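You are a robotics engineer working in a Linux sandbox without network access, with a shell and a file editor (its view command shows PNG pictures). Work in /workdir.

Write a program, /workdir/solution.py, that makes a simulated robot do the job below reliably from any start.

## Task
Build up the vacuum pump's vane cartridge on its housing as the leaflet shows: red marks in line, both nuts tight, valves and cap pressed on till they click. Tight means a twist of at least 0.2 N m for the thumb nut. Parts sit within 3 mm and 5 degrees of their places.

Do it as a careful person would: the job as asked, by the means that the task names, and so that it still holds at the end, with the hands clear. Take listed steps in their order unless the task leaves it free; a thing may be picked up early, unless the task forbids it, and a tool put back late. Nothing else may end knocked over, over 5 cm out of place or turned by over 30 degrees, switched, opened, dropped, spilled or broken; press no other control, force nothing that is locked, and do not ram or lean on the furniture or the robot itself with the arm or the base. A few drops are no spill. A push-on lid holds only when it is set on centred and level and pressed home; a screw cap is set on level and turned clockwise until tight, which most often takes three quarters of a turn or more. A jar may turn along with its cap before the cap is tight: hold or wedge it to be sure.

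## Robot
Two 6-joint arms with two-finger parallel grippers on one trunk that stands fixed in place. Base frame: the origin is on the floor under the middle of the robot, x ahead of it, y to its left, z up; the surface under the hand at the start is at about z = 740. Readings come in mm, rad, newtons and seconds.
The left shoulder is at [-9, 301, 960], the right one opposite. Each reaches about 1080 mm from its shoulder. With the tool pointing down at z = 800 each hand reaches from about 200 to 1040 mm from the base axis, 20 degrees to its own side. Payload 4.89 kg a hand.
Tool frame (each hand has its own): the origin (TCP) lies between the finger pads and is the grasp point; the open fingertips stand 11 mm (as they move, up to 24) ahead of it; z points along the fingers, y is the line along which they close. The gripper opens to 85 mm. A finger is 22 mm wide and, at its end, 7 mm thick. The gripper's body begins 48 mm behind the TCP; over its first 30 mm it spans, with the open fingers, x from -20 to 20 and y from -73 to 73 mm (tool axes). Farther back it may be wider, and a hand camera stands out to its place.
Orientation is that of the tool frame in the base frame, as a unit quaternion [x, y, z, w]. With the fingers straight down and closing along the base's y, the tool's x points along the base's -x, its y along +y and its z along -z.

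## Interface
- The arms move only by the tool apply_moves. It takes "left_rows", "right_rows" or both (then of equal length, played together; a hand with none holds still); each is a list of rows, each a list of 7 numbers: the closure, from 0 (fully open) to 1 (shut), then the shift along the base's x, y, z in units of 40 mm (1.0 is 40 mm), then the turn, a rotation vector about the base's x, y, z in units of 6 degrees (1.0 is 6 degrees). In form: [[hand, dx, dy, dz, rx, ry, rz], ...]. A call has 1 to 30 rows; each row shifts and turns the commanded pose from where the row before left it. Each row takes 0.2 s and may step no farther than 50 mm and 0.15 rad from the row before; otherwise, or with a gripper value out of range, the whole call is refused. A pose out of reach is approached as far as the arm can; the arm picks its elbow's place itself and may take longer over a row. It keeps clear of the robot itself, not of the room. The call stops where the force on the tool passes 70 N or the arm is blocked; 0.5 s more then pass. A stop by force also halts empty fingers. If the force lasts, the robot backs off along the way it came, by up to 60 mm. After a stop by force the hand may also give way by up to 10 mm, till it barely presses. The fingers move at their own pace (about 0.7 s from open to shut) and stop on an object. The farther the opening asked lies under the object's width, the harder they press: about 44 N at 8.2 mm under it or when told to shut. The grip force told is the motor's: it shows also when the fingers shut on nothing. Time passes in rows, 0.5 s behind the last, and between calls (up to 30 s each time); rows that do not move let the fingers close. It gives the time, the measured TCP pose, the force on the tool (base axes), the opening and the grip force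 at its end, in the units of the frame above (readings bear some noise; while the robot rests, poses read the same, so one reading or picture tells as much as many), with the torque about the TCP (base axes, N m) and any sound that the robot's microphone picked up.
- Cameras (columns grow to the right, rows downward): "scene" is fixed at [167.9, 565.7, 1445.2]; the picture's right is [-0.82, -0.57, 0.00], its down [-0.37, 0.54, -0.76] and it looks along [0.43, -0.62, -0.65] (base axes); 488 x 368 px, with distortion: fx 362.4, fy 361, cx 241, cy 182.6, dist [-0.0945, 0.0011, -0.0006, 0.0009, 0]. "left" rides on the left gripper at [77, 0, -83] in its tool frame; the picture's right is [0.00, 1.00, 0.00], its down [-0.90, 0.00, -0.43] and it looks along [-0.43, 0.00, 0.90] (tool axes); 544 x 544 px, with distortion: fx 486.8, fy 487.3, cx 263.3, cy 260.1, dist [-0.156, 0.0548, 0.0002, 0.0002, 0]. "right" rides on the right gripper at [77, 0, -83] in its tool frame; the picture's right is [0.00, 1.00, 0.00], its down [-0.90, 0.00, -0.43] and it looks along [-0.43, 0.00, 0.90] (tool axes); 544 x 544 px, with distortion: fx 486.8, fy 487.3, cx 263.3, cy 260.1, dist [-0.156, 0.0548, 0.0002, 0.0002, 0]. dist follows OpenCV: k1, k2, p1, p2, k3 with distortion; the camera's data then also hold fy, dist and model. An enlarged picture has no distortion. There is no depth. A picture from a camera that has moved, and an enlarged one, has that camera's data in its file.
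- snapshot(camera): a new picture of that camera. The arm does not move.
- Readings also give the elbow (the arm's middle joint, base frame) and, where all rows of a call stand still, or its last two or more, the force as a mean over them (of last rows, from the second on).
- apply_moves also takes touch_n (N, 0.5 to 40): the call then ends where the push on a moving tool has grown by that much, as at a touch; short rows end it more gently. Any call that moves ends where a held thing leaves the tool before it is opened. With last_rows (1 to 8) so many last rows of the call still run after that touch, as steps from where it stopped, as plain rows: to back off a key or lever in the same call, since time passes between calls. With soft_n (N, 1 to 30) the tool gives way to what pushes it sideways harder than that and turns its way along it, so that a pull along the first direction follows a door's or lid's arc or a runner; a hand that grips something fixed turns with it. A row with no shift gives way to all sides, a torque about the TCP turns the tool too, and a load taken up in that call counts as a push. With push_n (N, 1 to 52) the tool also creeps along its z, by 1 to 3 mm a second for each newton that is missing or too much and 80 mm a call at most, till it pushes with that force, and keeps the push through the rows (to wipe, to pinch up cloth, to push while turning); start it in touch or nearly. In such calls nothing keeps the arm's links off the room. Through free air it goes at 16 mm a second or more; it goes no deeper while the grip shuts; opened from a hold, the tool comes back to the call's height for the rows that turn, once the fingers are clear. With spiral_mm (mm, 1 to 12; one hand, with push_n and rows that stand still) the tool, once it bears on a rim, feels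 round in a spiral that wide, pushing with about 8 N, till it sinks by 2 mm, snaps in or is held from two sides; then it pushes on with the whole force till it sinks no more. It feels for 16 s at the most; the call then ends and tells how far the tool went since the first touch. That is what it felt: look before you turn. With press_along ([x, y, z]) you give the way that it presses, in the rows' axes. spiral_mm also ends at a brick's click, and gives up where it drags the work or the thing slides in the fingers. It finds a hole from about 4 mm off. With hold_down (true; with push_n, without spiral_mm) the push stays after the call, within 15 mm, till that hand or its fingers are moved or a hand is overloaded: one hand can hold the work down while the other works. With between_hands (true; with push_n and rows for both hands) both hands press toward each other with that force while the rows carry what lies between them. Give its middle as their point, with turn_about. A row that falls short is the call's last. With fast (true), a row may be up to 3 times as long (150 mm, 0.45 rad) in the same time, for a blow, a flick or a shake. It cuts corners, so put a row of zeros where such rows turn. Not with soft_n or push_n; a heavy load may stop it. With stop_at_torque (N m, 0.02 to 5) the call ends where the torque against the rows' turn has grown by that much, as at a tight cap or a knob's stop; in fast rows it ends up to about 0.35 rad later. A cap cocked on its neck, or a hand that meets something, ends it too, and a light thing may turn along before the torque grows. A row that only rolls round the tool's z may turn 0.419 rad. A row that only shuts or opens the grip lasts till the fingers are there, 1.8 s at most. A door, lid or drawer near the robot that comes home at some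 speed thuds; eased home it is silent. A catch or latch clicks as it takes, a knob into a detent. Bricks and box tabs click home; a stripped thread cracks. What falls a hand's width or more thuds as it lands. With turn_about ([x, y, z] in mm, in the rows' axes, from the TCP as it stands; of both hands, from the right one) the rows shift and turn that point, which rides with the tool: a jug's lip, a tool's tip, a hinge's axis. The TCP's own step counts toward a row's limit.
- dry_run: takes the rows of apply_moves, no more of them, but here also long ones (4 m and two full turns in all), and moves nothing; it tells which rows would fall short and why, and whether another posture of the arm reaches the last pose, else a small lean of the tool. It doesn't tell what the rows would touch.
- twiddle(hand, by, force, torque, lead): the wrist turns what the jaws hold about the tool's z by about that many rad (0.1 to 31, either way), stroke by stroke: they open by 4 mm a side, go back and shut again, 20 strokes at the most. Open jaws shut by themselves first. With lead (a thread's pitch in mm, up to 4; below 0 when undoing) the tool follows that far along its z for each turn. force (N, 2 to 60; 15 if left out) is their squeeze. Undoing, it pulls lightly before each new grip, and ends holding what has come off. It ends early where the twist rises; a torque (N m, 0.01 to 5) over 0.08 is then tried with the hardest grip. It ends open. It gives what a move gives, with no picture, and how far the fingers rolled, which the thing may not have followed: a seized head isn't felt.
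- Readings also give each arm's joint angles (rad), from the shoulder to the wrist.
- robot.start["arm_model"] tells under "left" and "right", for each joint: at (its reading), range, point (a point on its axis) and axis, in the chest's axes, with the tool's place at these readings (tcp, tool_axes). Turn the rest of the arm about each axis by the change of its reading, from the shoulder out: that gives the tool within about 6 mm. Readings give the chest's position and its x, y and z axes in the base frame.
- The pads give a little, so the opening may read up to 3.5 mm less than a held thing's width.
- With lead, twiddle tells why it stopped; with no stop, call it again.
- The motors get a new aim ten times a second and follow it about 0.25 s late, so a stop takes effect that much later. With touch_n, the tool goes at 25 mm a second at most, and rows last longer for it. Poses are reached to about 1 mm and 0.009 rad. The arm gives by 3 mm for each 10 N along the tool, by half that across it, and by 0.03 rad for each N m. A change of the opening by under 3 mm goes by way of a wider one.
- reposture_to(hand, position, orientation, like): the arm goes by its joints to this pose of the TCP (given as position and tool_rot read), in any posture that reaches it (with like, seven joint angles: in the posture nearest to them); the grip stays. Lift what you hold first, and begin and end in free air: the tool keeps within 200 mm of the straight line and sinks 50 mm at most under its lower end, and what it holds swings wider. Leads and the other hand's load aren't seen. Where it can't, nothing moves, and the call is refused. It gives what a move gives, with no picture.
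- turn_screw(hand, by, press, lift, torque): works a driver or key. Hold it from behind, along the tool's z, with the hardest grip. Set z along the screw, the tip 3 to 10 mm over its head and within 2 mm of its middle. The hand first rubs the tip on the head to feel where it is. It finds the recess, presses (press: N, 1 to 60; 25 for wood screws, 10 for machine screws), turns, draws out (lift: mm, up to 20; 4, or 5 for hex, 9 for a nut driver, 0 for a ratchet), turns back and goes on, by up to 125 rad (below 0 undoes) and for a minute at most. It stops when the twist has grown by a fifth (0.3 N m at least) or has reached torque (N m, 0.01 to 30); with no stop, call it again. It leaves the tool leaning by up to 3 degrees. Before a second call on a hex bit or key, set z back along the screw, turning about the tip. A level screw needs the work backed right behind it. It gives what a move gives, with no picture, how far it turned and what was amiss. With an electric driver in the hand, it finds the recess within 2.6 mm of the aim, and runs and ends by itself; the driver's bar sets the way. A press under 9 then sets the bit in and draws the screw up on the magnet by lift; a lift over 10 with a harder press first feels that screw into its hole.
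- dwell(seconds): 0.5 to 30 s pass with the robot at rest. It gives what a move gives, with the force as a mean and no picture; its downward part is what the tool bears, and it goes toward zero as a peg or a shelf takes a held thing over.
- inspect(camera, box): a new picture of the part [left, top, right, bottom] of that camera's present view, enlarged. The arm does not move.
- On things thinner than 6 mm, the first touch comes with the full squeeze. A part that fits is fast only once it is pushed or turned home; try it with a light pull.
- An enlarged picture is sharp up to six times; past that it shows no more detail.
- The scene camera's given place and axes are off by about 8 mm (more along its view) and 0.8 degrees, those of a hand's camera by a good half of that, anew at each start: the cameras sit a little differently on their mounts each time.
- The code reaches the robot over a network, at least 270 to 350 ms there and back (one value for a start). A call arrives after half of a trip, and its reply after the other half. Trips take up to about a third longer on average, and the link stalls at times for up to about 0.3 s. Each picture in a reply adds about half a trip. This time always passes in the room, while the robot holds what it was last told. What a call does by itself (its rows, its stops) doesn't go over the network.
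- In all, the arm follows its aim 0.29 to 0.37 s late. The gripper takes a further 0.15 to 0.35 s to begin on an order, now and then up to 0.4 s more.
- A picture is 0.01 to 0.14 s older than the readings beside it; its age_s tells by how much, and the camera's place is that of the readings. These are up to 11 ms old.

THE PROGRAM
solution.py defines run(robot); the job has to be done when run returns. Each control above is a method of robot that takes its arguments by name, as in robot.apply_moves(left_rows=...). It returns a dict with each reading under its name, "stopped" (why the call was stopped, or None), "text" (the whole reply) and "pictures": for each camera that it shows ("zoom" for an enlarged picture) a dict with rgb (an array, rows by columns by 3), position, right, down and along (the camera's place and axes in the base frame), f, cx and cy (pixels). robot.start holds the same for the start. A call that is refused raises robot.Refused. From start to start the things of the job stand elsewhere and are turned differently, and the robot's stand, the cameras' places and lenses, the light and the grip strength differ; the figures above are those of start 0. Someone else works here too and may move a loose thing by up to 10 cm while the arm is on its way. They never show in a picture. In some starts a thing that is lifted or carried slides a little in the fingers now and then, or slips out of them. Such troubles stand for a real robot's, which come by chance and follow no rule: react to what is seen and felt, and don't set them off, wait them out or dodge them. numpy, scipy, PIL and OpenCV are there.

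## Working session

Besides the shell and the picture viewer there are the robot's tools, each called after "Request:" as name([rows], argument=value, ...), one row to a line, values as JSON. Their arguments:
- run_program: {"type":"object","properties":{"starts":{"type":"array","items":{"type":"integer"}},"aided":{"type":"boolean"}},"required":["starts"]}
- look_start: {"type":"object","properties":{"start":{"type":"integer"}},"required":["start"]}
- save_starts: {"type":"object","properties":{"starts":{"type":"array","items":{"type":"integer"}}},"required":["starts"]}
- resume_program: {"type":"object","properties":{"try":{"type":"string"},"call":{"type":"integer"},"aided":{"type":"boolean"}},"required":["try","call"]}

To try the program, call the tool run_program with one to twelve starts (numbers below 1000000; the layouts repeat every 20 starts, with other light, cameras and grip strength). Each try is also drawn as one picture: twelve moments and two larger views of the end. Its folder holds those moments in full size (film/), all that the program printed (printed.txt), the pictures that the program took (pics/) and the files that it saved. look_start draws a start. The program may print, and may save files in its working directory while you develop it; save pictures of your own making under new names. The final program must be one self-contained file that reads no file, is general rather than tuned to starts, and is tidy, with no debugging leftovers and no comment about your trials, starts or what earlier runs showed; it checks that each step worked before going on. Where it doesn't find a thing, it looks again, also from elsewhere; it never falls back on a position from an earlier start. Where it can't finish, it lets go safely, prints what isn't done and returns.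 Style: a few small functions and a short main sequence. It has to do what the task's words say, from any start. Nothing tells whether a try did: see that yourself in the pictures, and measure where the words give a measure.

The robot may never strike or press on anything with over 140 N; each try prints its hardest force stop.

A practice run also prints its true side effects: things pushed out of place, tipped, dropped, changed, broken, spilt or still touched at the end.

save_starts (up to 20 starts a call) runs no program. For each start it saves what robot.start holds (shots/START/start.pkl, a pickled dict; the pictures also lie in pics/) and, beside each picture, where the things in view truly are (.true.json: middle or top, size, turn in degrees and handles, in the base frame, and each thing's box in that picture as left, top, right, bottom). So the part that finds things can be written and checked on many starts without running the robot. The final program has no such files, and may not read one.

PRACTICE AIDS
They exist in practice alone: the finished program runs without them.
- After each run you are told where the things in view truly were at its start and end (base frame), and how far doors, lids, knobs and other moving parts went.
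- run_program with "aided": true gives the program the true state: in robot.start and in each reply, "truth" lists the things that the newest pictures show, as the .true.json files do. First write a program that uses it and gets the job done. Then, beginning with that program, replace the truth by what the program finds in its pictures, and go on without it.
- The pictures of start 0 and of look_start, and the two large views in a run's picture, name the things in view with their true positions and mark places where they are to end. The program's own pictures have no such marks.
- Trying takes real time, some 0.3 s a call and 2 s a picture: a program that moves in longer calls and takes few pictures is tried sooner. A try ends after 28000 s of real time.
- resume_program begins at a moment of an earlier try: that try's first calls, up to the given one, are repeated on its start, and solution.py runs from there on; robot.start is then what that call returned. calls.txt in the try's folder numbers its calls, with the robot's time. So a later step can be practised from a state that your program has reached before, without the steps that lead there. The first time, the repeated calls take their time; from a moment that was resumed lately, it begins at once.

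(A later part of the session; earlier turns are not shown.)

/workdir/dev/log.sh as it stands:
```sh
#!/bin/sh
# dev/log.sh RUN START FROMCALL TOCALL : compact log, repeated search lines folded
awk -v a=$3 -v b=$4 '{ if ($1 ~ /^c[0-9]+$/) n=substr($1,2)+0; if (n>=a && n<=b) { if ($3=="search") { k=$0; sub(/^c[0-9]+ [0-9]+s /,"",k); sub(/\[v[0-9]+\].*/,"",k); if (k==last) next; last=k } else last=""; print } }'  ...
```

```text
truly, at the end (base frame, mm): tall stator middle [716.0, -110.0, 792.0], turned -90.0 degrees; short rotor middle [716.0, -109.0, 822.0], turned -92.0 degrees; short stator middle [716.0, -110.0, 822.0], turned -90.0 degrees; middle plate middle [716.0, -110.0, 809.0], turned -90.0 degrees; end cover middle [716.0, -110.0, 839.0], turned -90.0 degrees; dowel pin middle [695.0, -84.0, 810.0], turned -57.0 degrees; spacer collar middle [716.0, -147.0, 847.0], turned -57.0 degrees; dowel pin middle [695.0, -136.0, 810.0], turned -80.0 degrees; spacer collar middle [716.0, -72.0, 847.0], turned 146.0 degrees; thumb nut middle [716.0, -73.0, 859.0], turned -153.0 degrees; exhaust valve middle [735.0, -127.0, 848.0], turned 142.0 degrees; thumb nut middle [716.0, -147.0, 859.0], turned -54.0 degrees; exhaust valve middle [735.0, -93.0, 848.0], turned -56.0 degrees; bearing cap middle [716.0, -110.0, 848.0], turned -124.0 degrees; spreader disc middle [576.0, 350.0, 745.0], turned -90.0 degrees; paper cartridge middle [676.0, 350.0, 766.0], turned -90.0 degrees
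t plain (np.float64(-15.0), np.float64(-135.0)) 
c392 1291s look exhaust valve 12 right [ 732.55 -182.43  738.8 ] [-0.18  1.14  0.  ] 0.91 [v41]
c396 1298s gripped 14.00 room 4.08 grip [-4.24 -0.   32.38] 22 27.00 slip [-0.44 -0.56 -0.22] 
c399 1309s lowered -0.27 
c403 1320s plan (7, 7, 7, 12) [580.75 -95.88 738.8 ] -0.00 right plain direct 
c405 1328s look exhaust valve 12 right [580.75 -95.88 738.8 ] [ 0.29 -0.04  0.  ] 0.94 [v42]
c409 1335s gripped 13.60 room 6.00 grip [ 7.  -0.  30.2] 0 27.00 slip [-0.09  0.4  -0.5 ] 
c413 1344s off by [0.28 0.51 0.41] [ 0.01  0.11 -0.02] 
c414 1346s lowered 0.80 
c415 1348s   ! apply_moves  [('heard', 'snap')] 
c415 1348s pressed 22 870.10 1 
c419 1354s check exhaust valve True [ 0.16 -0.04  0.02] 0.00 0.95 [v43]
c419 1354s rotor [-0.31  0.38] -2.16 
c419 1354s == step 19 exhaust valve 
c421 1361s plan (7, 7, 7, 12) [ 594.2  -179.35  738.8 ] -0.00 right plain direct 
c423 1367s look exhaust valve 12 right [ 594.2  -179.35  738.8 ] [0.26 0.41 0.  ] 0.90 [v44]
c426 1372s gripped 13.60 room 6.00 grip [ 7.  -0.  30.2] 0 27.00 slip [ 0.1  -0.12  1.2 ] 
c429 1380s off by [-0.27 -0.28  0.79] [ 0.   -0.11 -0.28] 
c430 1382s lowered 1.50 
c431 1384s   ! apply_moves  [('heard', 'snap')] 
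c431 1384s pressed 22 872.60 1 
c435 1390s check exhaust valve True [0.15 0.03 0.11] 0.00 0.94 [v45]
c435 1390s rotor [-0.31  0.38] -2.16 
c436 1394s cpu 182.11 
............................................................................................................................................................................................................................................................................................................................................................................................................................................................................................................................................................................................................................................................................................................................................................................................................................................................................................................................................................................................................................................................................................................................................

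start 158: the program ran to its end; ended at 1668 s after 539 calls; force stops 1, the hardest at 70 N; side effects: none; picture: runs/018_start158/film.png
truly, at the start (base frame, mm): shaft seal middle [578.0, -449.0, 744.0], turned 147.0 degrees; tall rotor middle [683.0, 130.0, 752.0], turned 30.0 degrees; tall stator middle [750.0, 41.0, 752.0], turned 171.0 degrees; tall vane middle [728.0, -256.0, 764.0], turned -90.0 degrees; tall vane middle [728.0, -292.0, 764.0], turned -90.0 degrees; short rotor middle [555.0, 134.0, 748.0], turned 113.0 degrees; short stator middle [483.0, -75.0, 748.0], turned -99.0 degrees; short vane middle [517.0, -194.0, 748.0], turned 174.0 degrees; short vane middle [682.0, -119.0, 760.0], turned -63.0 degrees; middle plate middle [786.0, 277.0, 745.0], turned 7.0 degrees; end cover middle [384.0, -22.0, 749.0], turned 91.0 degrees; dowel pin middle [764.0, -274.0, 794.0], turned -90.0 degrees; spacer collar middle [569.0, -266.0, 745.0], turned 137.0 degrees; dowel pin middle [764.0, -346.0, 794.0], turned -90.0 degrees; spacer collar middle [780.0, -183.0, 745.0], turned -118.0 degrees; thumb nut middle [425.0, -231.0, 747.0], turned 51.0 degrees
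truly, at the end (base frame, mm): tall stator middle [716.0, -110.0, 792.0], turned -90.0 degrees; short stator middle [716.0, -110.0, 822.0], turned -90.0 degrees; middle plate middle [716.0, -110.0, 809.0], turned -90.0 degrees; end cover middle [716.0, -110.0, 839.0], turned -90.0 degrees; dowel pin middle [696.0, -84.0, 810.0], turned -68.0 degrees; spacer collar middle [716.0, -73.0, 847.0], turned 136.0 degrees; dowel pin middle [696.0, -136.0, 810.0], turned -80.0 degrees; spacer collar middle [716.0, -147.0, 847.0], turned -103.0 degrees; thumb nut middle [716.0, -147.0, 859.0], turned 11.0 degrees; exhaust valve middle [735.0, -127.0, 848.0], turned -147.0 degrees; thumb nut middle [716.0, -73.0, 859.0], turned -9.0 degrees; exhaust valve middle [735.0, -93.0, 848.0], turned -62.0 degrees; bearing cap middle [716.0, -110.0, 848.0], turned 75.0 degrees; spreader disc middle [576.0, 350.0, 745.0], turned -90.0 degrees; brass strainer middle [576.0, 445.0, 745.0], turned -90.0 degrees; paper cartridge middle [676.0, 350.0, 766.0], turned -90.0 degrees
0 22.00 slip [0.15 0.08 0.25] 
c499 1573s off by [-0.45 -0.02  0.6 ] [ 0.    0.   -0.13] 
c500 1575s lowered 1.60 
c501 1577s   ! apply_moves  [('heard', 'snap')] 
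c501 1577s pressed 22 872.40 1 
c505 1583s check exhaust valve True [-0.18 -0.12  0.13] 0.00 0.85 [v61]
c505 1583s rotor [-0.07  0.12] 0.95 
c505 1583s == step 19 exhaust valve 
c507 1590s plan (7, 7, 7, 12) [ 683.88 -226.08  739.65] -0.00 right plain direct 
c509 1596s look exhaust valve 12 right [ 683.88 -226.08  739.65] [0.33 0.04 0.  ] 0.96 [v62]
the fingers met something beside the exhaust valve
c511 1599s recover [ 690.4 -230.7  772.4] 26.40 
c519 1614s postures [(116, 0.97, 0), (13, 0.45, 6), (87, 0.63, 0)] 
c519 1614s colour [1.0, 1.0, 1.0] 1.00 
c519 1614s examined exhaust valve [ 683.88 -226.08  745.65] 8 12 [ 684.03 -226.02  745.65] 0 1.17 [e519] T:[]
c519 1614s plan (7, 7, 7, 12) [ 684.03 -226.02  739.65] -90.09 right plain direct 
c521 1636s look exhaust valve 12 right [ 684.03 -226.02  739.65] [0.16 0.04 0.  ] 0.93 [v63]
c527 1644s gripped 14.20 room 1.41 grip [ 4.67 -0.   30.2 ] 0 22.00 slip [0.41 0.2  0.45] 
c532 1653s off by [ 0.46  0.35 -0.49] [-0.23  0.11 -0.01] 
c533 1655s lowered 1.70 
c534 1657s   ! apply_moves  [('heard', 'snap')] 
c534 1657s pressed 22 872.80 1 
c538 1664s check exhaust valve True [ 0.1  -0.05 -0.22] 0.00 0.84 [v64]
c538 1664s rotor [-0.07  0.12] 0.95 
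c539 1668s cpu 278.58 
............................................................................................................................................................................................................................................................................................................................................................................................................................................................................................................................................................................................................................................................................................................................................................................................................................................................................................................................................................................................................................................................................................................................................

start 147: the program ran to its end; ended at 2194 s after 792 calls; force stops 0; side effects: none; picture: runs/018_start147/film.png
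truly, at the start (base frame, mm): shaft seal middle [494.0, -38.0, 744.0], turned 122.0 degrees; tall rotor middle [475.0, -147.0, 752.0], turned -75.0 degrees; tall stator middle [602.0, -172.0, 752.0], turned -133.0 degrees; tall vane middle [728.0, -306.0, 764.0], turned -90.0 degrees; tall vane middle [728.0, -342.0, 764.0], turned -90.0 degrees; short rotor middle [843.0, 99.0, 748.0], turned 99.0 degrees; short stator middle [668.0, 6.0, 748.0], turned -109.0 degrees; short vane middle [489.0, -295.0, 748.0], turned 12.0 degrees; short vane middle [813.0, -292.0, 748.0], turned 158.0 degrees; middle plate middle [683.0, 158.0, 745.0], turned 48.0 degrees; end cover middle [465.0, -368.0, 749.0], turned 174.0 degrees; dowel pin middle [764.0, -324.0, 794.0], turned -90.0 degrees; spacer collar middle [786.0, -453.0, 745.0], turned 35.0 degrees; dowel pin middle [764.0, -396.0, 794.0], turned -90.0 degrees; spacer collar middle [754.0, -84.0, 745.0], turned 149.0 degrees; thumb nut middle [729.0, -586.0, 747.0], turned 169.0 degrees
truly, at the end (base frame, mm): tall stator middle [716.0, -160.0, 792.0], turned -90.0 degrees; short rotor middle [716.0, -160.0, 822.0], turned 86.0 degrees; short stator middle [716.0, -160.0, 822.0], turned -90.0 degrees; middle plate middle [716.0, -160.0, 809.0], turned -90.0 degrees; end cover middle [716.0, -160.0, 839.0], turned -90.0 degrees; dowel pin middle [695.0, -134.0, 810.0], turned -91.0 degrees; spacer collar middle [786.0, -453.0, 745.0], turned 35.0 degrees; dowel pin middle [764.0, -324.0, 794.0], turned -75.0 degrees; spacer collar middle [754.0, -84.0, 745.0], turned 149.0 degrees; thumb nut middle [729.0, -586.0, 747.0], turned 169.0 degrees; exhaust valve middle [807.0, -132.0, 746.0], turned 154.0 degrees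; thumb nut middle [687.0, -440.0, 747.0], turned -50.0 degrees; exhaust valve middle [589.0, -86.0, 746.0], turned 15.0 degrees; bearing cap middle [819.0, -406.0, 746.0], turned 120.0 degrees; brass strainer middle [576.0, 395.0, 745.0], turned -90.0 degrees; spreader disc middle [576.0, 300.0, 745.0], turned -90.0 degrees
-0.07] 
c761 2083s wiggled [ 0.05 -0.08 24.83] [ 0.18  0.34 -0.07] 
c762 2090s wiggled [ 0.45  0.22 24.33] [ 0.18  0.34 -0.07] 
c765 2093s in hand 4.60 [-2.66 -1.19 -0.45] [ 1.2  -1.68 -0.05] 0.28 [v101]
c768 2101s off by [-0.13 -0.46  0.34] [ 0.18  0.22 -0.07] 
c769 2103s lowered 24.43 
c770 2110s wiggled [ 0.25  0.12 24.23] [ 0.07  0.22 -0.06] 
c771 2117s wiggled [-0.25  0.22 23.93] [ 0.18  0.22 -0.07] 
c772 2124s wiggled [-0.35  0.02 23.33] [ 0.18  0.22 -0.07] 
c775 2127s in hand 4.60 [-5.2   0.22 -0.94] [-0.16 -3.24  0.09] 0.29 [v102]
c777 2134s off by [-0.35 -0.05 -0.07] [-0.04 -0.24 -0.05] 
c778 2135s lowered 23.43 
c779 2142s wiggled [-0.25 -0.18 23.33] [-0.04 -0.24 -0.05] 
c780 2149s wiggled [ 0.25  0.32 23.03] [-0.16 -0.12 -0.05] 
c781 2156s wiggled [ 0.85 -0.68 22.63] [-0.04 -0.01 -0.06] 
the dowel pin will not go into its place
Stopped, as the dowel pin could not be set in its place. Not done: dowel pin, dowel pin, spacer collar, spacer collar, thumb nut, thumb nut, bearing cap, exhaust valve, exhaust valve.
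c784 2159s in hand 4.60 [-3.56 -0.75 -0.72] [ 0.92 -1.82 -0.02] 0.27 [v103]
c785 2165s off by [-0.45  0.15 -0.07] [-0.04 -0.24 -0.05] 
c786 2167s lowered 22.83 
c787 2174s wiggled [-0.85 -0.08 22.53] [ 0.07 -0.12 -0.06] 
c788 2180s wiggled [-0.05  0.12 22.03] [-0.13  0.11  0.52] 
c789 2187s wiggled [ 0.25  0.12 -5.67] [-0.13  0.11  0.52] 
c792 2194s cpu 218.41 
............................................................................................................................................................................................................................................................................................................................................................................................................................................................................................................................................................................................................................................................................................................................................................................................................................................................................................................................................................................................................................................................................................................................................

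start 150: the program ran to its end; ended at 1508 s after 483 calls; force stops 0; side effects: none; picture: runs/018_start150/film.png
truly, at the start (base frame, mm): shaft seal middle [527.0, -207.0, 744.0], turned -173.0 degrees; tall rotor middle [693.0, 107.0, 752.0], turned 15.0 degrees; tall stator middle [850.0, 228.0, 752.0], turned 177.0 degrees; tall vane middle [728.0, -206.0, 764.0], turned -90.0 degrees; tall vane middle [728.0, -242.0, 764.0], turned -90.0 degrees; short rotor middle [696.0, 300.0, 748.0], turned 7.0 degrees; short stator middle [515.0, 79.0, 748.0], turned -117.0 degrees; short vane middle [583.0, -329.0, 748.0], turned -94.0 degrees; short vane middle [524.0, -299.0, 748.0], turned 67.0 degrees; middle plate middle [785.0, 57.0, 745.0], turned -104.0 degrees; end cover middle [545.0, -105.0, 749.0], turned 65.0 degrees; dowel pin middle [764.0, -224.0, 794.0], turned -90.0 degrees; spacer collar middle [553.0, -353.0, 745.0], turned 164.0 degrees; dowel pin middle [764.0, -296.0, 794.0], turned -90.0 degrees; spacer collar middle [662.0, -71.0, 745.0], turned 145.0 degrees; thumb nut middle [786.0, -52.0, 747.0], turned -35.0 degrees
truly, at the end (base frame, mm): tall stator middle [716.0, -59.0, 792.0], turned -90.0 degrees; short rotor middle [716.0, -59.0, 822.0], turned -91.0 degrees; short stator middle [716.0, -60.0, 822.0], turned -90.0 degrees; middle plate middle [716.0, -60.0, 809.0], turned -90.0 degrees; end cover middle [716.0, -60.0, 839.0], turned -90.0 degrees; dowel pin middle [695.0, -34.0, 810.0], turned -70.0 degrees; spacer collar middle [716.0, -22.0, 847.0], turned 174.0 degrees; dowel pin middle [695.0, -86.0, 810.0], turned -80.0 degrees; spacer collar middle [715.0, -97.0, 847.0], turned -33.0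 degrees; thumb nut middle [716.0, -23.0, 859.0], turned -36.0 degrees; exhaust valve middle [735.0, -77.0, 848.0], turned -26.0 degrees; thumb nut middle [716.0, -97.0, 859.0], turned 179.0 degrees; exhaust valve middle [735.0, -43.0, 848.0], turned -5.0 degrees; bearing cap middle [716.0, -60.0, 848.0], turned -88.0 degrees; spreader disc middle [576.0, 400.0, 745.0], turned -90.0 degrees; paper cartridge middle [676.0, 400.0, 766.0], turned -90.0 degrees
21] [ 0.58 -0.    0.  ] 0.97 [v53]
c447 1412s gripped 14.00 room 6.00 grip [ 7.   0.  30.2] 0 27.00 slip [-0.13 -0.55  0.39] 
c449 1418s off by [ 0.3  -0.31  0.08] [ 0.23 -0.23  0.33] 
c450 1420s lowered 0.60 
c451 1422s   ! apply_moves  [('heard', 'snap')] 
c451 1422s pressed 22 871.00 1 
c455 1428s check exhaust valve True [-0.02  0.13  0.15] 0.00 0.90 [v54]
c455 1428s rotor [-0.16  0.43] -0.50 
c455 1428s == step 19 exhaust valve 
c457 1436s plan (7, 7, 7, 12) [ 894.99 -298.12  739.21] -0.00 right plain (np.float64(0.0), np.float64(-135.0)) 
c459 1448s look exhaust valve 12 right [ 894.99 -298.12  739.21] [0.56 0.77 0.  ] 0.93 [v55]
c462 1453s gripped 13.50 room 5.13 grip [ 1.25 -0.   30.07] 12 27.00 slip [-0.06  0.45  0.26] 
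c465 1465s lowered -0.62 
c469 1476s plan (7, 7, 7, 12) [579.51 -60.77 739.21] -0.00 right plain direct 
c471 1484s look exhaust valve 12 right [579.51 -60.77 739.21] [0.85 0.3  0.  ] 0.84 [v56]
c474 1489s gripped 14.00 room 6.00 grip [ 7.  -0.  30.2] 0 27.00 slip [0.07 0.58 0.19] 
c477 1496s off by [ 0.31  0.24 -0.23] [ 0.12 -0.22  0.14] 
c478 1498s   ! apply_moves stopped in row 4 (right hand): the force on the tool changed by as much as was asked; the commanded pose now l [('heard', 'snap')] 
c478 1498s lowered -0.50 
c482 1504s check exhaust valve True [ 0.52  0.1  -0.15] 0.00 0.89 [v57]
c482 1504s rotor [-0.16  0.43] -0.50 
c483 1508s cpu 184.61 
............................................................................................................................................................................................................................................................................................................................................................................................................................................................................................................................................................................................................................................................................................................................................................................................................................................................................................................................................................................................................................................................................................................................................

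start 155: the program ran to its end; ended at 1258 s after 412 calls; force stops 0; side effects: none; picture: runs/018_start155/film.png
truly, at the start (base frame, mm): shaft seal middle [765.0, 15.0, 744.0], turned -20.0 degrees; tall rotor middle [614.0, 44.0, 752.0], turned 30.0 degrees; tall stator middle [696.0, 305.0, 752.0], turned 106.0 degrees; tall vane middle [828.0, -206.0, 764.0], turned -90.0 degrees; tall vane middle [828.0, -242.0, 764.0], turned -90.0 degrees; short rotor middle [516.0, 121.0, 748.0], turned 133.0 degrees; short stator middle [741.0, 175.0, 748.0], turned -38.0 degrees; short vane middle [762.0, -40.0, 748.0], turned -95.0 degrees; short vane middle [902.0, -366.0, 748.0], turned -77.0 degrees; middle plate middle [858.0, 61.0, 745.0], turned -78.0 degrees; end cover middle [646.0, -59.0, 749.0], turned -162.0 degrees; dowel pin middle [864.0, -224.0, 794.0], turned -90.0 degrees; spacer collar middle [958.0, -324.0, 745.0], turned 30.0 degrees; dowel pin middle [864.0, -296.0, 794.0], turned -90.0 degrees; spacer collar middle [724.0, -213.0, 745.0], turned 174.0 degrees; thumb nut middle [784.0, -371.0, 747.0], turned -28.0 degrees
truly, at the end (base frame, mm): tall stator middle [816.0, -59.0, 792.0], turned -90.0 degrees; short rotor middle [816.0, -59.0, 822.0], turned 91.0 degrees; short stator middle [816.0, -60.0, 822.0], turned -90.0 degrees; middle plate middle [816.0, -60.0, 809.0], turned -90.0 degrees; end cover middle [816.0, -60.0, 839.0], turned -90.0 degrees; dowel pin middle [796.0, -34.0, 810.0], turned -70.0 degrees; spacer collar middle [816.0, -23.0, 847.0], turned 0.0 degrees; dowel pin middle [796.0, -86.0, 810.0], turned -80.0 degrees; spacer collar middle [816.0, -97.0, 847.0], turned -176.0 degrees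; thumb nut middle [816.0, -23.0, 859.0], turned -36.0 degrees; exhaust valve middle [835.0, -43.0, 848.0], turned 112.0 degrees; thumb nut middle [816.0, -97.0, 859.0], turned 172.0 degrees; exhaust valve middle [835.0, -77.0, 848.0], turned 44.0 degrees; bearing cap middle [816.0, -60.0, 848.0], turned -153.0 degrees; spreader disc middle [676.0, 400.0, 745.0], turned -90.0 degrees; brass strainer middle [676.0, 495.0, 745.0], turned -90.0 degrees
74 1137s check bearing cap True [ 0.29 -0.16  0.33] 0.00 0.94 [v39]
c374 1137s rotor [ 0.06 -0.38] 0.50 
c374 1137s == step 18 exhaust valve 
c376 1152s plan (7, 7, 7, 12) [ 793.12 -140.77  739.51] -0.00 right plain direct 
c378 1165s look exhaust valve 12 right [ 793.12 -140.77  739.51] [ 0.4  -0.41  0.  ] 0.92 [v40]
c381 1170s gripped 14.00 room 2.86 grip [ 7.  -0.  30.2] 0 27.00 slip [-0.05 -0.06 -0.4 ] 
c384 1178s off by [ 0.22 -0.03  0.47] [-0.01 -0.23  0.35] 
c385 1179s lowered 4.20 
c386 1186s wiggled [-0.4   0.12  0.2 ] [-0.12 -0.22  0.35] 
c387 1188s   ! apply_moves  [('heard', 'snap')] 
c387 1188s pressed 22 868.80 1 
c391 1194s check exhaust valve True [ 0.37  0.01 -0.37] 0.00 0.95 [v41]
c391 1194s rotor [ 0.06 -0.38] 0.50 
c391 1194s == step 19 exhaust valve 
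c393 1208s plan (7, 7, 7, 12) [883.83 -60.77 739.51] -0.00 right plain direct 
c395 1219s look exhaust valve 12 right [883.83 -60.77 739.51] [0.01 0.09 0.  ] 0.99 [v42]
c399 1228s gripped 13.60 room 3.20 grip [ 4.67  0.   30.2 ] 0 27.00 slip [ 0.16 -0.18  0.2 ] 
c404 1236s off by [ 0.53 -0.18  0.41] [-0.    0.11  0.05] 
c405 1238s lowered 4.90 
c406 1245s wiggled [-0.11 -0.38  0.2 ] [-0.46 -0.    0.05] 
c407 1247s   ! apply_moves  [('heard', 'snap')] 
c407 1247s pressed 22 868.10 1 
c411 1253s check exhaust valve True [0.32 0.1  0.11] 0.00 0.95 [v43]
c411 1253s rotor [ 0.06 -0.38] 0.50 
c412 1258s cpu 152.58 
............................................................................................................................................................................................................................................................................................................................................................................................................................................................................................................................................................................................................................................................................................................................................................................................................................................................................................................................................................................................................................................................................................................................................
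```

```bash
cd /workdir; dev/log.sh 018 154 470 530 220 | grep -v "postures\|colour\| search \| rotor "
```

```text
c470 1442s off by [-0.17 -0.59 -0.5 ] [0. 0. 0.07] 
c471 1444s lowered 0.50 
c472 1446s ! apply_moves [('heard', 'snap')] 
c472 1446s pressed 22 870.40 1 
c476 1452s check exhaust valve True [-0.15 -0.1 -0.4 ] 0.00 0.95 [v46]
c476 1452s == step 19 exhaust valve 
c478 1463s plan (7, 7, 7, 12) [ 692.58 -239.42 739.71] -0.00 right plain direct 
c480 1475s look exhaust valve 12 right [ 692.58 -239.42 739.71] [ 0.34 -0.12 0. ] 0.79 [v47]
c486 1483s gripped 13.70 room 2.84 grip [ 7. -0. 30.2] 0 27.00 slip [-0.04 0.18 -0.21] 
c489 1492s off by [ 0.34 -0.26 0.73] [-0.01 0.23 -0.07] 
c490 1493s ! apply_moves stopped in row 4 (right hand): the force on the tool changed by as much as was asked; the commanded pose now l [('heard', 'snap')] 
c490 1493s lowered 4.70 
c491 1500s wiggled [0.36 0.04 4.4 ] [ 0.35 -0.21 -0.07] 
c492 1507s wiggled [0.26 0.04 4.4 ] [ 0.24 -0.33 -0.18] 
c493 1514s wiggled [0.26 0.04 4.4 ] [ 0.24 -0.33 -0.18] 
c494 1515s ! apply_moves [('heard', 'pop')] 
c497 1520s off by [-0.26 -0.08 -0.47] [-0.24 0.22 -0.07] 
c498 1522s ! apply_moves stopped in row 4 (right hand): the force on the tool changed by as much as was asked; the commanded pose now l [('heard', 'snap')] 
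c498 1522s lowered 4.40 
c499 1529s wiggled [0.36 0.14 4.4 ] [ 0.01 -0.23 -0.18] 
c500 1536s wiggled [0.26 0.14 4.4 ] [ 0.12 -0.22 -0.18] 
c501 1542s wiggled [0.26 0.14 4.4 ] [ 0.01 -0.34 -0.18] 
c502 1544s ! apply_moves [('heard', 'pop')] 
c504 1548s off by [-0.56 0.07 0.46] [ 0.01 -0.34 -0.18] 
c505 1549s ! apply_moves stopped in row 4 (right hand): the force on the tool changed by as much as was asked; the commanded pose now l [('heard', 'snap')] 
c505 1549s lowered 4.60 
c506 1556s wiggled [0.16 0.24 4.6 ] [-0.2 -0.58 -0.18] 
c507 1563s wiggled [0.06 0.24 4.6 ] [-0.2 -0.7 -0.18] 
c508 1570s wiggled [0.06 0.24 4.6 ] [-0.08 -0.81 -0.18] 
c509 1571s ! apply_moves stopped in row 2 (right hand): the held thing left the tool; the commanded pose is now the measured one [('heard', 'pop')] 
the exhaust valve has left the fingers
c509 1571s recover [ 741.7 -174. 900.4] 4.10 
c513 1576s check exhaust valve False [ 0.2 0.02 -0.07] 0.00 0.94 [v48]
c515 1583s plan (7, 7, 7, 12) [ 734.82 -177.14 841.63] -90.00 right plain direct 
c517 1589s look exhaust valve 12 right [ 734.82 -177.14 841.63] [-0.07 -0.08 0. ] 0.99 [v49]
c521 1595s ! apply_moves [('heard', 'snap')] 
c521 1595s gripped 13.60 room 2.49 grip [ 7. -0. 30.2] 0 22.00 slip [-0.21 0.24 -0.33] 
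c522 1596s lowered 0.23 
c523 1599s pressed 22 871.80 0 
c524 1601s pressed 34 871.90 0 
Stopped, as 46 is not a number from 0.5 to 40. Not done: exhaust valve.
c526 1604s ! apply_moves stopped in row 5 (right hand): the force on the tool passed its limit at 72 N (the readings are from after the [('heard', 'pop')] 
c527 1608s cpu 189.43 
............................................................................................................................................................................................................................
```

```bash
cd /workdir; dev/log.sh 018 157 130 300 220 | grep -v "postures\|colour\| search \| rotor " | head -60
```

```text
c132 302s check tall vane True [0.09 0.16 0.6 ] -0.19 0.70 [v10]
c132 302s == step 5 middle plate 
c135 316s plan (48.0, 29.0, 11.0, 10.0) [923.75 215.92 739.48] 3.35 left None None 
c135 316s drag middle plate [923.75 215.92 739.48] [923.75 215.92 773.4 ] [-28.01 35.22 0. ] 
c137 325s look middle plate 10.00 left [923.75 215.92 739.48] [-0.02 0.2 0. ] 0.92 [v11]
c141 337s dragged [-25.03 32.08 0.45] 
c150 354s examined middle plate [898.51 248.09 744.48] 8 10.00 [898.86 248.43 744.48] 0 1.07 [e150] T:[]
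c150 354s plan (48.0, 29.0, 11.0, 10.0) [898.86 248.43 739.48] 3.43 left plain direct 
c152 361s look middle plate 10.00 left [898.86 248.43 739.48] [1.98 1.87 0. ] 0.03 [v13]
c158 374s examined middle plate [898.86 248.43 744.48] 16 10.00 [897.17 229.54 777.24] 50 0.00 [e158] T:[]
the middle plate is not where it seemed to be
c158 374s recover [759.4 231.6 905.7] 85.30 
c168 396s examined middle plate [961.26 198.49 744.48] 8 10.00 [962.16 198.43 744.48] 0 1.04 [e168] T:[]
c168 396s plan (48.0, 29.0, 11.0, 10.0) [962.16 198.43 739.48] 2.63 left None None 
there is no room to take the middle plate
c168 396s recover [759.4 181.5 906.2] 85.30 
c178 421s examined middle plate [961.26 198.59 744.48] 8 10.00 [961.84 198.76 744.48] 0 1.06 [e178] T:[]
c178 421s plan (48.0, 29.0, 11.0, 10.0) [961.84 198.76 739.48] 2.66 left None None 
there is no room to take the middle plate
c178 421s recover [759.6 181.3 905.9] 85.30 
c193 457s examined middle plate [924.1 199.93 744.48] 32.00 10.00 [961.91 198.38 744.48] 0 1.07 [e193] T:[]
c199 471s examined middle plate [961.91 198.38 744.48] 8 10.00 [961.68 198.86 744.48] 0 0.88 [e199] T:[]
c199 471s plan (48.0, 29.0, 11.0, 10.0) [961.68 198.86 739.48] 2.65 left None None 
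there is no room to take the middle plate
c199 471s recover [759.3 182.3 906.4] 85.30 
c214 508s examined middle plate [924.12 199.43 744.48] 32.00 10.00 [961.88 198.51 744.48] 0 1.08 [e214] T:[]
c220 524s examined middle plate [961.88 198.51 744.48] 8 10.00 [961.85 198.67 744.48] 0 0.92 [e220] T:[]
c220 524s plan (48.0, 29.0, 11.0, 10.0) [961.85 198.67 739.48] 2.63 left None None 
there is no room to take the middle plate
c220 524s recover [758.8 182.1 905.1] 85.30 
c235 564s examined middle plate [925.8 199.88 744.48] 32.00 10.00 [962.34 198.67 744.48] 0 1.05 [e235] T:[]
c241 580s examined middle plate [962.34 198.67 744.48] 8 10.00 [962.28 198.83 744.48] 0 0.89 [e241] T:[]
c241 580s plan (48.0, 29.0, 11.0, 10.0) [962.28 198.83 739.48] 2.64 left None None 
there is no room to take the middle plate
c241 580s recover [759.1 181.7 905.4] 85.30 
c256 620s examined middle plate [924.66 199.89 744.48] 32.00 10.00 [962.07 198.73 744.48] 0 1.07 [e256] T:[]
c262 636s examined middle plate [962.07 198.73 744.48] 8 10.00 [961.91 198.68 744.48] 0 0.91 [e262] T:[]
c262 636s plan (48.0, 29.0, 11.0, 10.0) [961.91 198.68 739.48] 2.63 left None None 
there is no room to take the middle plate
c262 636s recover [758.3 182.4 905.9] 85.30 
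c277 676s examined middle plate [923.66 199.92 744.48] 32.00 10.00 [961.72 198.36 744.48] 0 1.07 [e277] T:[]
c283 690s examined middle plate [961.72 198.36 744.48] 8 10.00 [962.21 198.78 744.48] 0 0.91 [e283] T:[]
c283 690s plan (48.0, 29.0, 11.0, 10.0) [962.21 198.78 739.48] 2.64 left None None 
there is no room to take the middle plate
c283 690s recover [759.3 181.4 905.6] 85.30 
c298 728s examined middle plate [924.34 199.35 744.48] 32.00 10.00 [962.07 198.06 744.48] 0 1.06 [e298] T:[]
```

```bash
cd /workdir; grep -n "== step" runs/018_start147/printed.txt | tail -4; dev/log.sh 018 147 230 400 200 | grep -v "postures\|colour\| search " | sed -n 1,90p
```

```text
101:c224 564s == step 8 short vane 
111:c239 598s == step 9 short vane 
124:c260 661s == step 10 end cover 
133:c275 699s == step 11 dowel pin 
c231 578s gripped 3.90 room 6.00 grip [ 4. -0. 31.11] 0 16.90 slip [-0.31 -0.25 -0.28] 
c234 588s off by [ 0.39 0.22 -0.1 ] [-0. 0.16 -0.02] 
c235 590s lowered -1.66 
c239 598s check short vane True [ 0.47 0.05 -0.31] 1.53 0.52 [v22]
c239 598s slot -2.0228627 -0.05529976 
c239 598s slot -2.0086021 -0.04995346 
c239 598s rotor [-0.01 -0.2 ] 1.18 
c239 598s == step 9 short vane 
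c245 611s examined short vane [ 486.92 -294.75 750.37] 8 15.60 [ 487.67 -294.96 750.37] 0 1.06 [e245] T:[]
c245 611s plan (6.25, 1.95, 0.5, 15.6) [ 487.67 -294.96 742.57] -167.51 right plain direct 
c247 630s look short vane 15.60 right [ 487.67 -294.96 742.57] [0.44 0.08 0. ] 0.87 [v23]
c251 636s gripped 4.30 room 6.00 grip [ 4. -0. 31.11] 0 16.90 slip [ 0.33 0.14 -0.48] 
c254 645s off by [-0.16 -0.55 0.27] [-0.33 0.32 -0.09] 
c255 647s lowered 5.24 
c256 654s wiggled [ 0.31 0.12 -3.46] [-0.41 0.24 -0.09] 
c260 661s check short vane True [ 0.32 -0.16 -0.16] 0.67 0.48 [v24]
c260 661s slot -2.1394026 -0.039979935 
c260 661s rotor [-0.13 -0.36] -3.04 
c260 661s == step 10 end cover 
c262 666s plan (48.0, 29.0, 11.0, 12.0) [ 463.99 -367.69 742.57] 174.50 right plain direct 
c264 669s look end cover 12.00 right [ 463.99 -367.69 742.57] [ 0.55 -0.06 0. ] 0.66 [v25]
c267 674s gripped 57.70 room 6.00 grip [ 0. -0. 21.68] 0 71.00 slip [ 0.71 0.48 -0.15] 
c269 681s off by [-0.1 -0.19 0. ] [-0.24 -0.24 -0.13] 
c270 684s lowered 12.00 
c271 691s wiggled [ 0.51 -0.3 0. ] [ 0.16 -0.32 -0.21] 
c275 699s check end cover True [-0.13 -0.69 0.36] 0.02 0.77 [v26]
c275 699s rotor [-0.13 -0.36] -3.04 
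c275 699s == step 11 dowel pin 
c277 703s plan (2.5, 2.5, 2.5, 84.0) [ 762.39 -324.14 754.97] -89.97 right plain direct 
c279 706s look dowel pin 84.00 right [ 762.39 -324.14 754.97] [1.49 0.16 0. ] 0.49 [v27]
c282 711s gripped 5.00 room 6.00 grip [ 0. -0. 99.05] 0 18.00 slip [-0.58 -0.04 -0.82] 
c284 715s in hand 5.00 [1.05 0.24 0.25] [-0.16 0.32 -0. ] 0.63 [v28]
c285 718s off by [-0.11 0.01 -0.45] [0.35 0.13 0.17] 
c286 724s lowered -0.65 
c290 730s check dowel pin True [-0.05 -0.04 66.61] -0.00 0.58 [v29]
c292 733s plan (2.5, 2.5, 2.5, 84.0) [ 694.33 -133.88 837.38] -89.95 right plain direct 
c294 736s look dowel pin 84.00 right [ 694.33 -133.88 837.38] [1.08 4.5 0. ] 0.35 [v30]
c300 750s examined dowel pin [ 694.33 -133.88 879.38] 16 5.00 [ 684.64 -138.97 757.07] 0 0.00 [e300] T:[]
the dowel pin is not where it seemed to be
c300 750s recover [ 694.1 -154.9 962.1] 85.40 
c304 768s check dowel pin False [-0.4 -0.18 -0.22] 0.00 0.42 [v31]
c318 833s plan (2.5, 2.5, 2.5, 84.0) [ 762.43 -396.14 754.97] -89.97 right plain direct 
c320 836s look dowel pin 84.00 right [ 762.43 -396.14 754.97] [ 1.01 -0.11 0. ] 0.50 [v40]
c323 841s gripped 4.90 room 6.00 grip [ 0. 0. 99.05] 0 18.00 slip [ 0.02 0.34 -0.23] 
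c324 843s ! apply_moves stopped in row 7 (right hand): the held thing left the tool; the commanded pose is now the measured one [] 
the dowel pin has left the fingers
c324 843s recover [ 754.3 -359.8 981.2] 0.00 
c331 852s plan (2.5, 2.5, 2.5, 84.0) [ 762.43 -396.14 754.97] -89.97 right plain direct 
c333 855s look dowel pin 84.00 right [ 762.43 -396.14 754.97] [-1.41 -0.07 0. ] 0.47 [v43]
c336 860s gripped 4.30 room 6.00 grip [ 0. 0. 99.05] 0 18.00 slip [-0.01 -0.03 0.08] 
c338 864s in hand 4.30 [-0.99 0.86 -0.2 ] [-0.7 -0.32 0. ] 0.63 [v44]
c339 867s stopped before gate 7.69 
c340 869s lowered 84.49 
c341 875s wiggled [-0.34 0.01 84.49] [ 0.31 -0.18 0.24] 
c342 882s wiggled [ 0.16 -0.09 84.29] [ 0.19 -0.2 0.36] 
c343 889s wiggled [-0.44 0.01 84.09] [ 0.19 -0.2 0.36] 
c346 892s in hand 4.30 [-1.88 -0.26 -0.19] [ 0.2 -1.06 -0. ] 0.60 [v45]
c347 895s stopped before gate 7.45 
c348 896s lowered 84.06 
c349 903s wiggled [-0.7 -0.39 83.96] [ 0.11 -0.02 0.25] 
c350 910s wiggled [-0.3 -0.39 83.76] [0.21 0.11 0.25] 
c351 917s wiggled [ 0.2 0.51 83.36] [0.2 0.22 0.24] 
c354 920s in hand 4.30 [-1.49 -1.1 -0.13] [ 0.86 -0.88 -0. ] 0.59 [v46]
c355 923s stopped before gate 6.92 
c356 924s lowered 83.20 
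c357 931s wiggled [-0.63 -1.23 83.3 ] [ 0.21 -0.31 -0.08] 
c358 938s wiggled [-0.13 0.27 82.9 ] [-0.05 -0.12 -0.08] 
c359 945s wiggled [ 0.17 0.27 82.6 ] [-0.06 -0. -0.08] 
the dowel pin will not go into its place
c360 946s recover [ 693.5 -134.9 980.2] 4.30 
c363 951s in hand 4.30 [-1.34 0.22 -0.16] [-0.18 -0.82 -0. ] 0.41 [v47]
c364 957s off by [ 0.16 -0.1 0.11] [-0.2 -0.08 0.05] 
c365 960s lowered -1.30 
c369 965s plan (2.5, 2.5, 2.5, 84.0) [ 762.39 -324.14 754.97] -79.95 right plain direct 
c371 968s look dowel pin 84.00 right [ 762.39 -324.14 754.97] [-1.19 0.43 0. ] 0.55 [v48]
c374 973s gripped 4.90 room 6.00 grip [ 0. 0. 99.05] 0 18.00 slip [ 0.27 -0.34 0.58] 
c376 976s in hand 4.90 [-1.24 -0.09 -0.23] [ 0.02 -0.44 -0. ] 0.60 [v49]
c377 980s stopped before gate 8.12 
c378 981s lowered 84.92 
c379 988s wiggled [-1.25 -0.17 84.52] [ 0.19 -0.3 0.01] 
c380 994s wiggled [ 0.45 0.43 84.72] [ 0.09 -0.43 0.01] 
c381 1001s wiggled [-0.15 -0.37 84.22] [ 0.19 -0.3 0.01] 
c384 1004s in hand 4.90 [-1.49 0.51 -0.12] [-0.41 -0.86 0. ] 0.64 [v50]
c385 1007s stopped before gate 7.61 
c386 1009s lowered 84.41 
c387 1016s wiggled [-1.1 -0.37 84.21] [-0.13 0.01 0.01] 
c388 1022s wiggled [ 0.2 0.63 84.21] [-0.13 0.01 0.01] 
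c389 1029s wiggled [ 0.3 -0.37 83.81] [-0.16 0.23 0.01] 
c392 1032s in hand 4.90 [-1.49 0.95 -0.17] [-0.63 -0.83 -0.01] 0.61 [v51]
c393 1035s stopped before gate 7.22 
```

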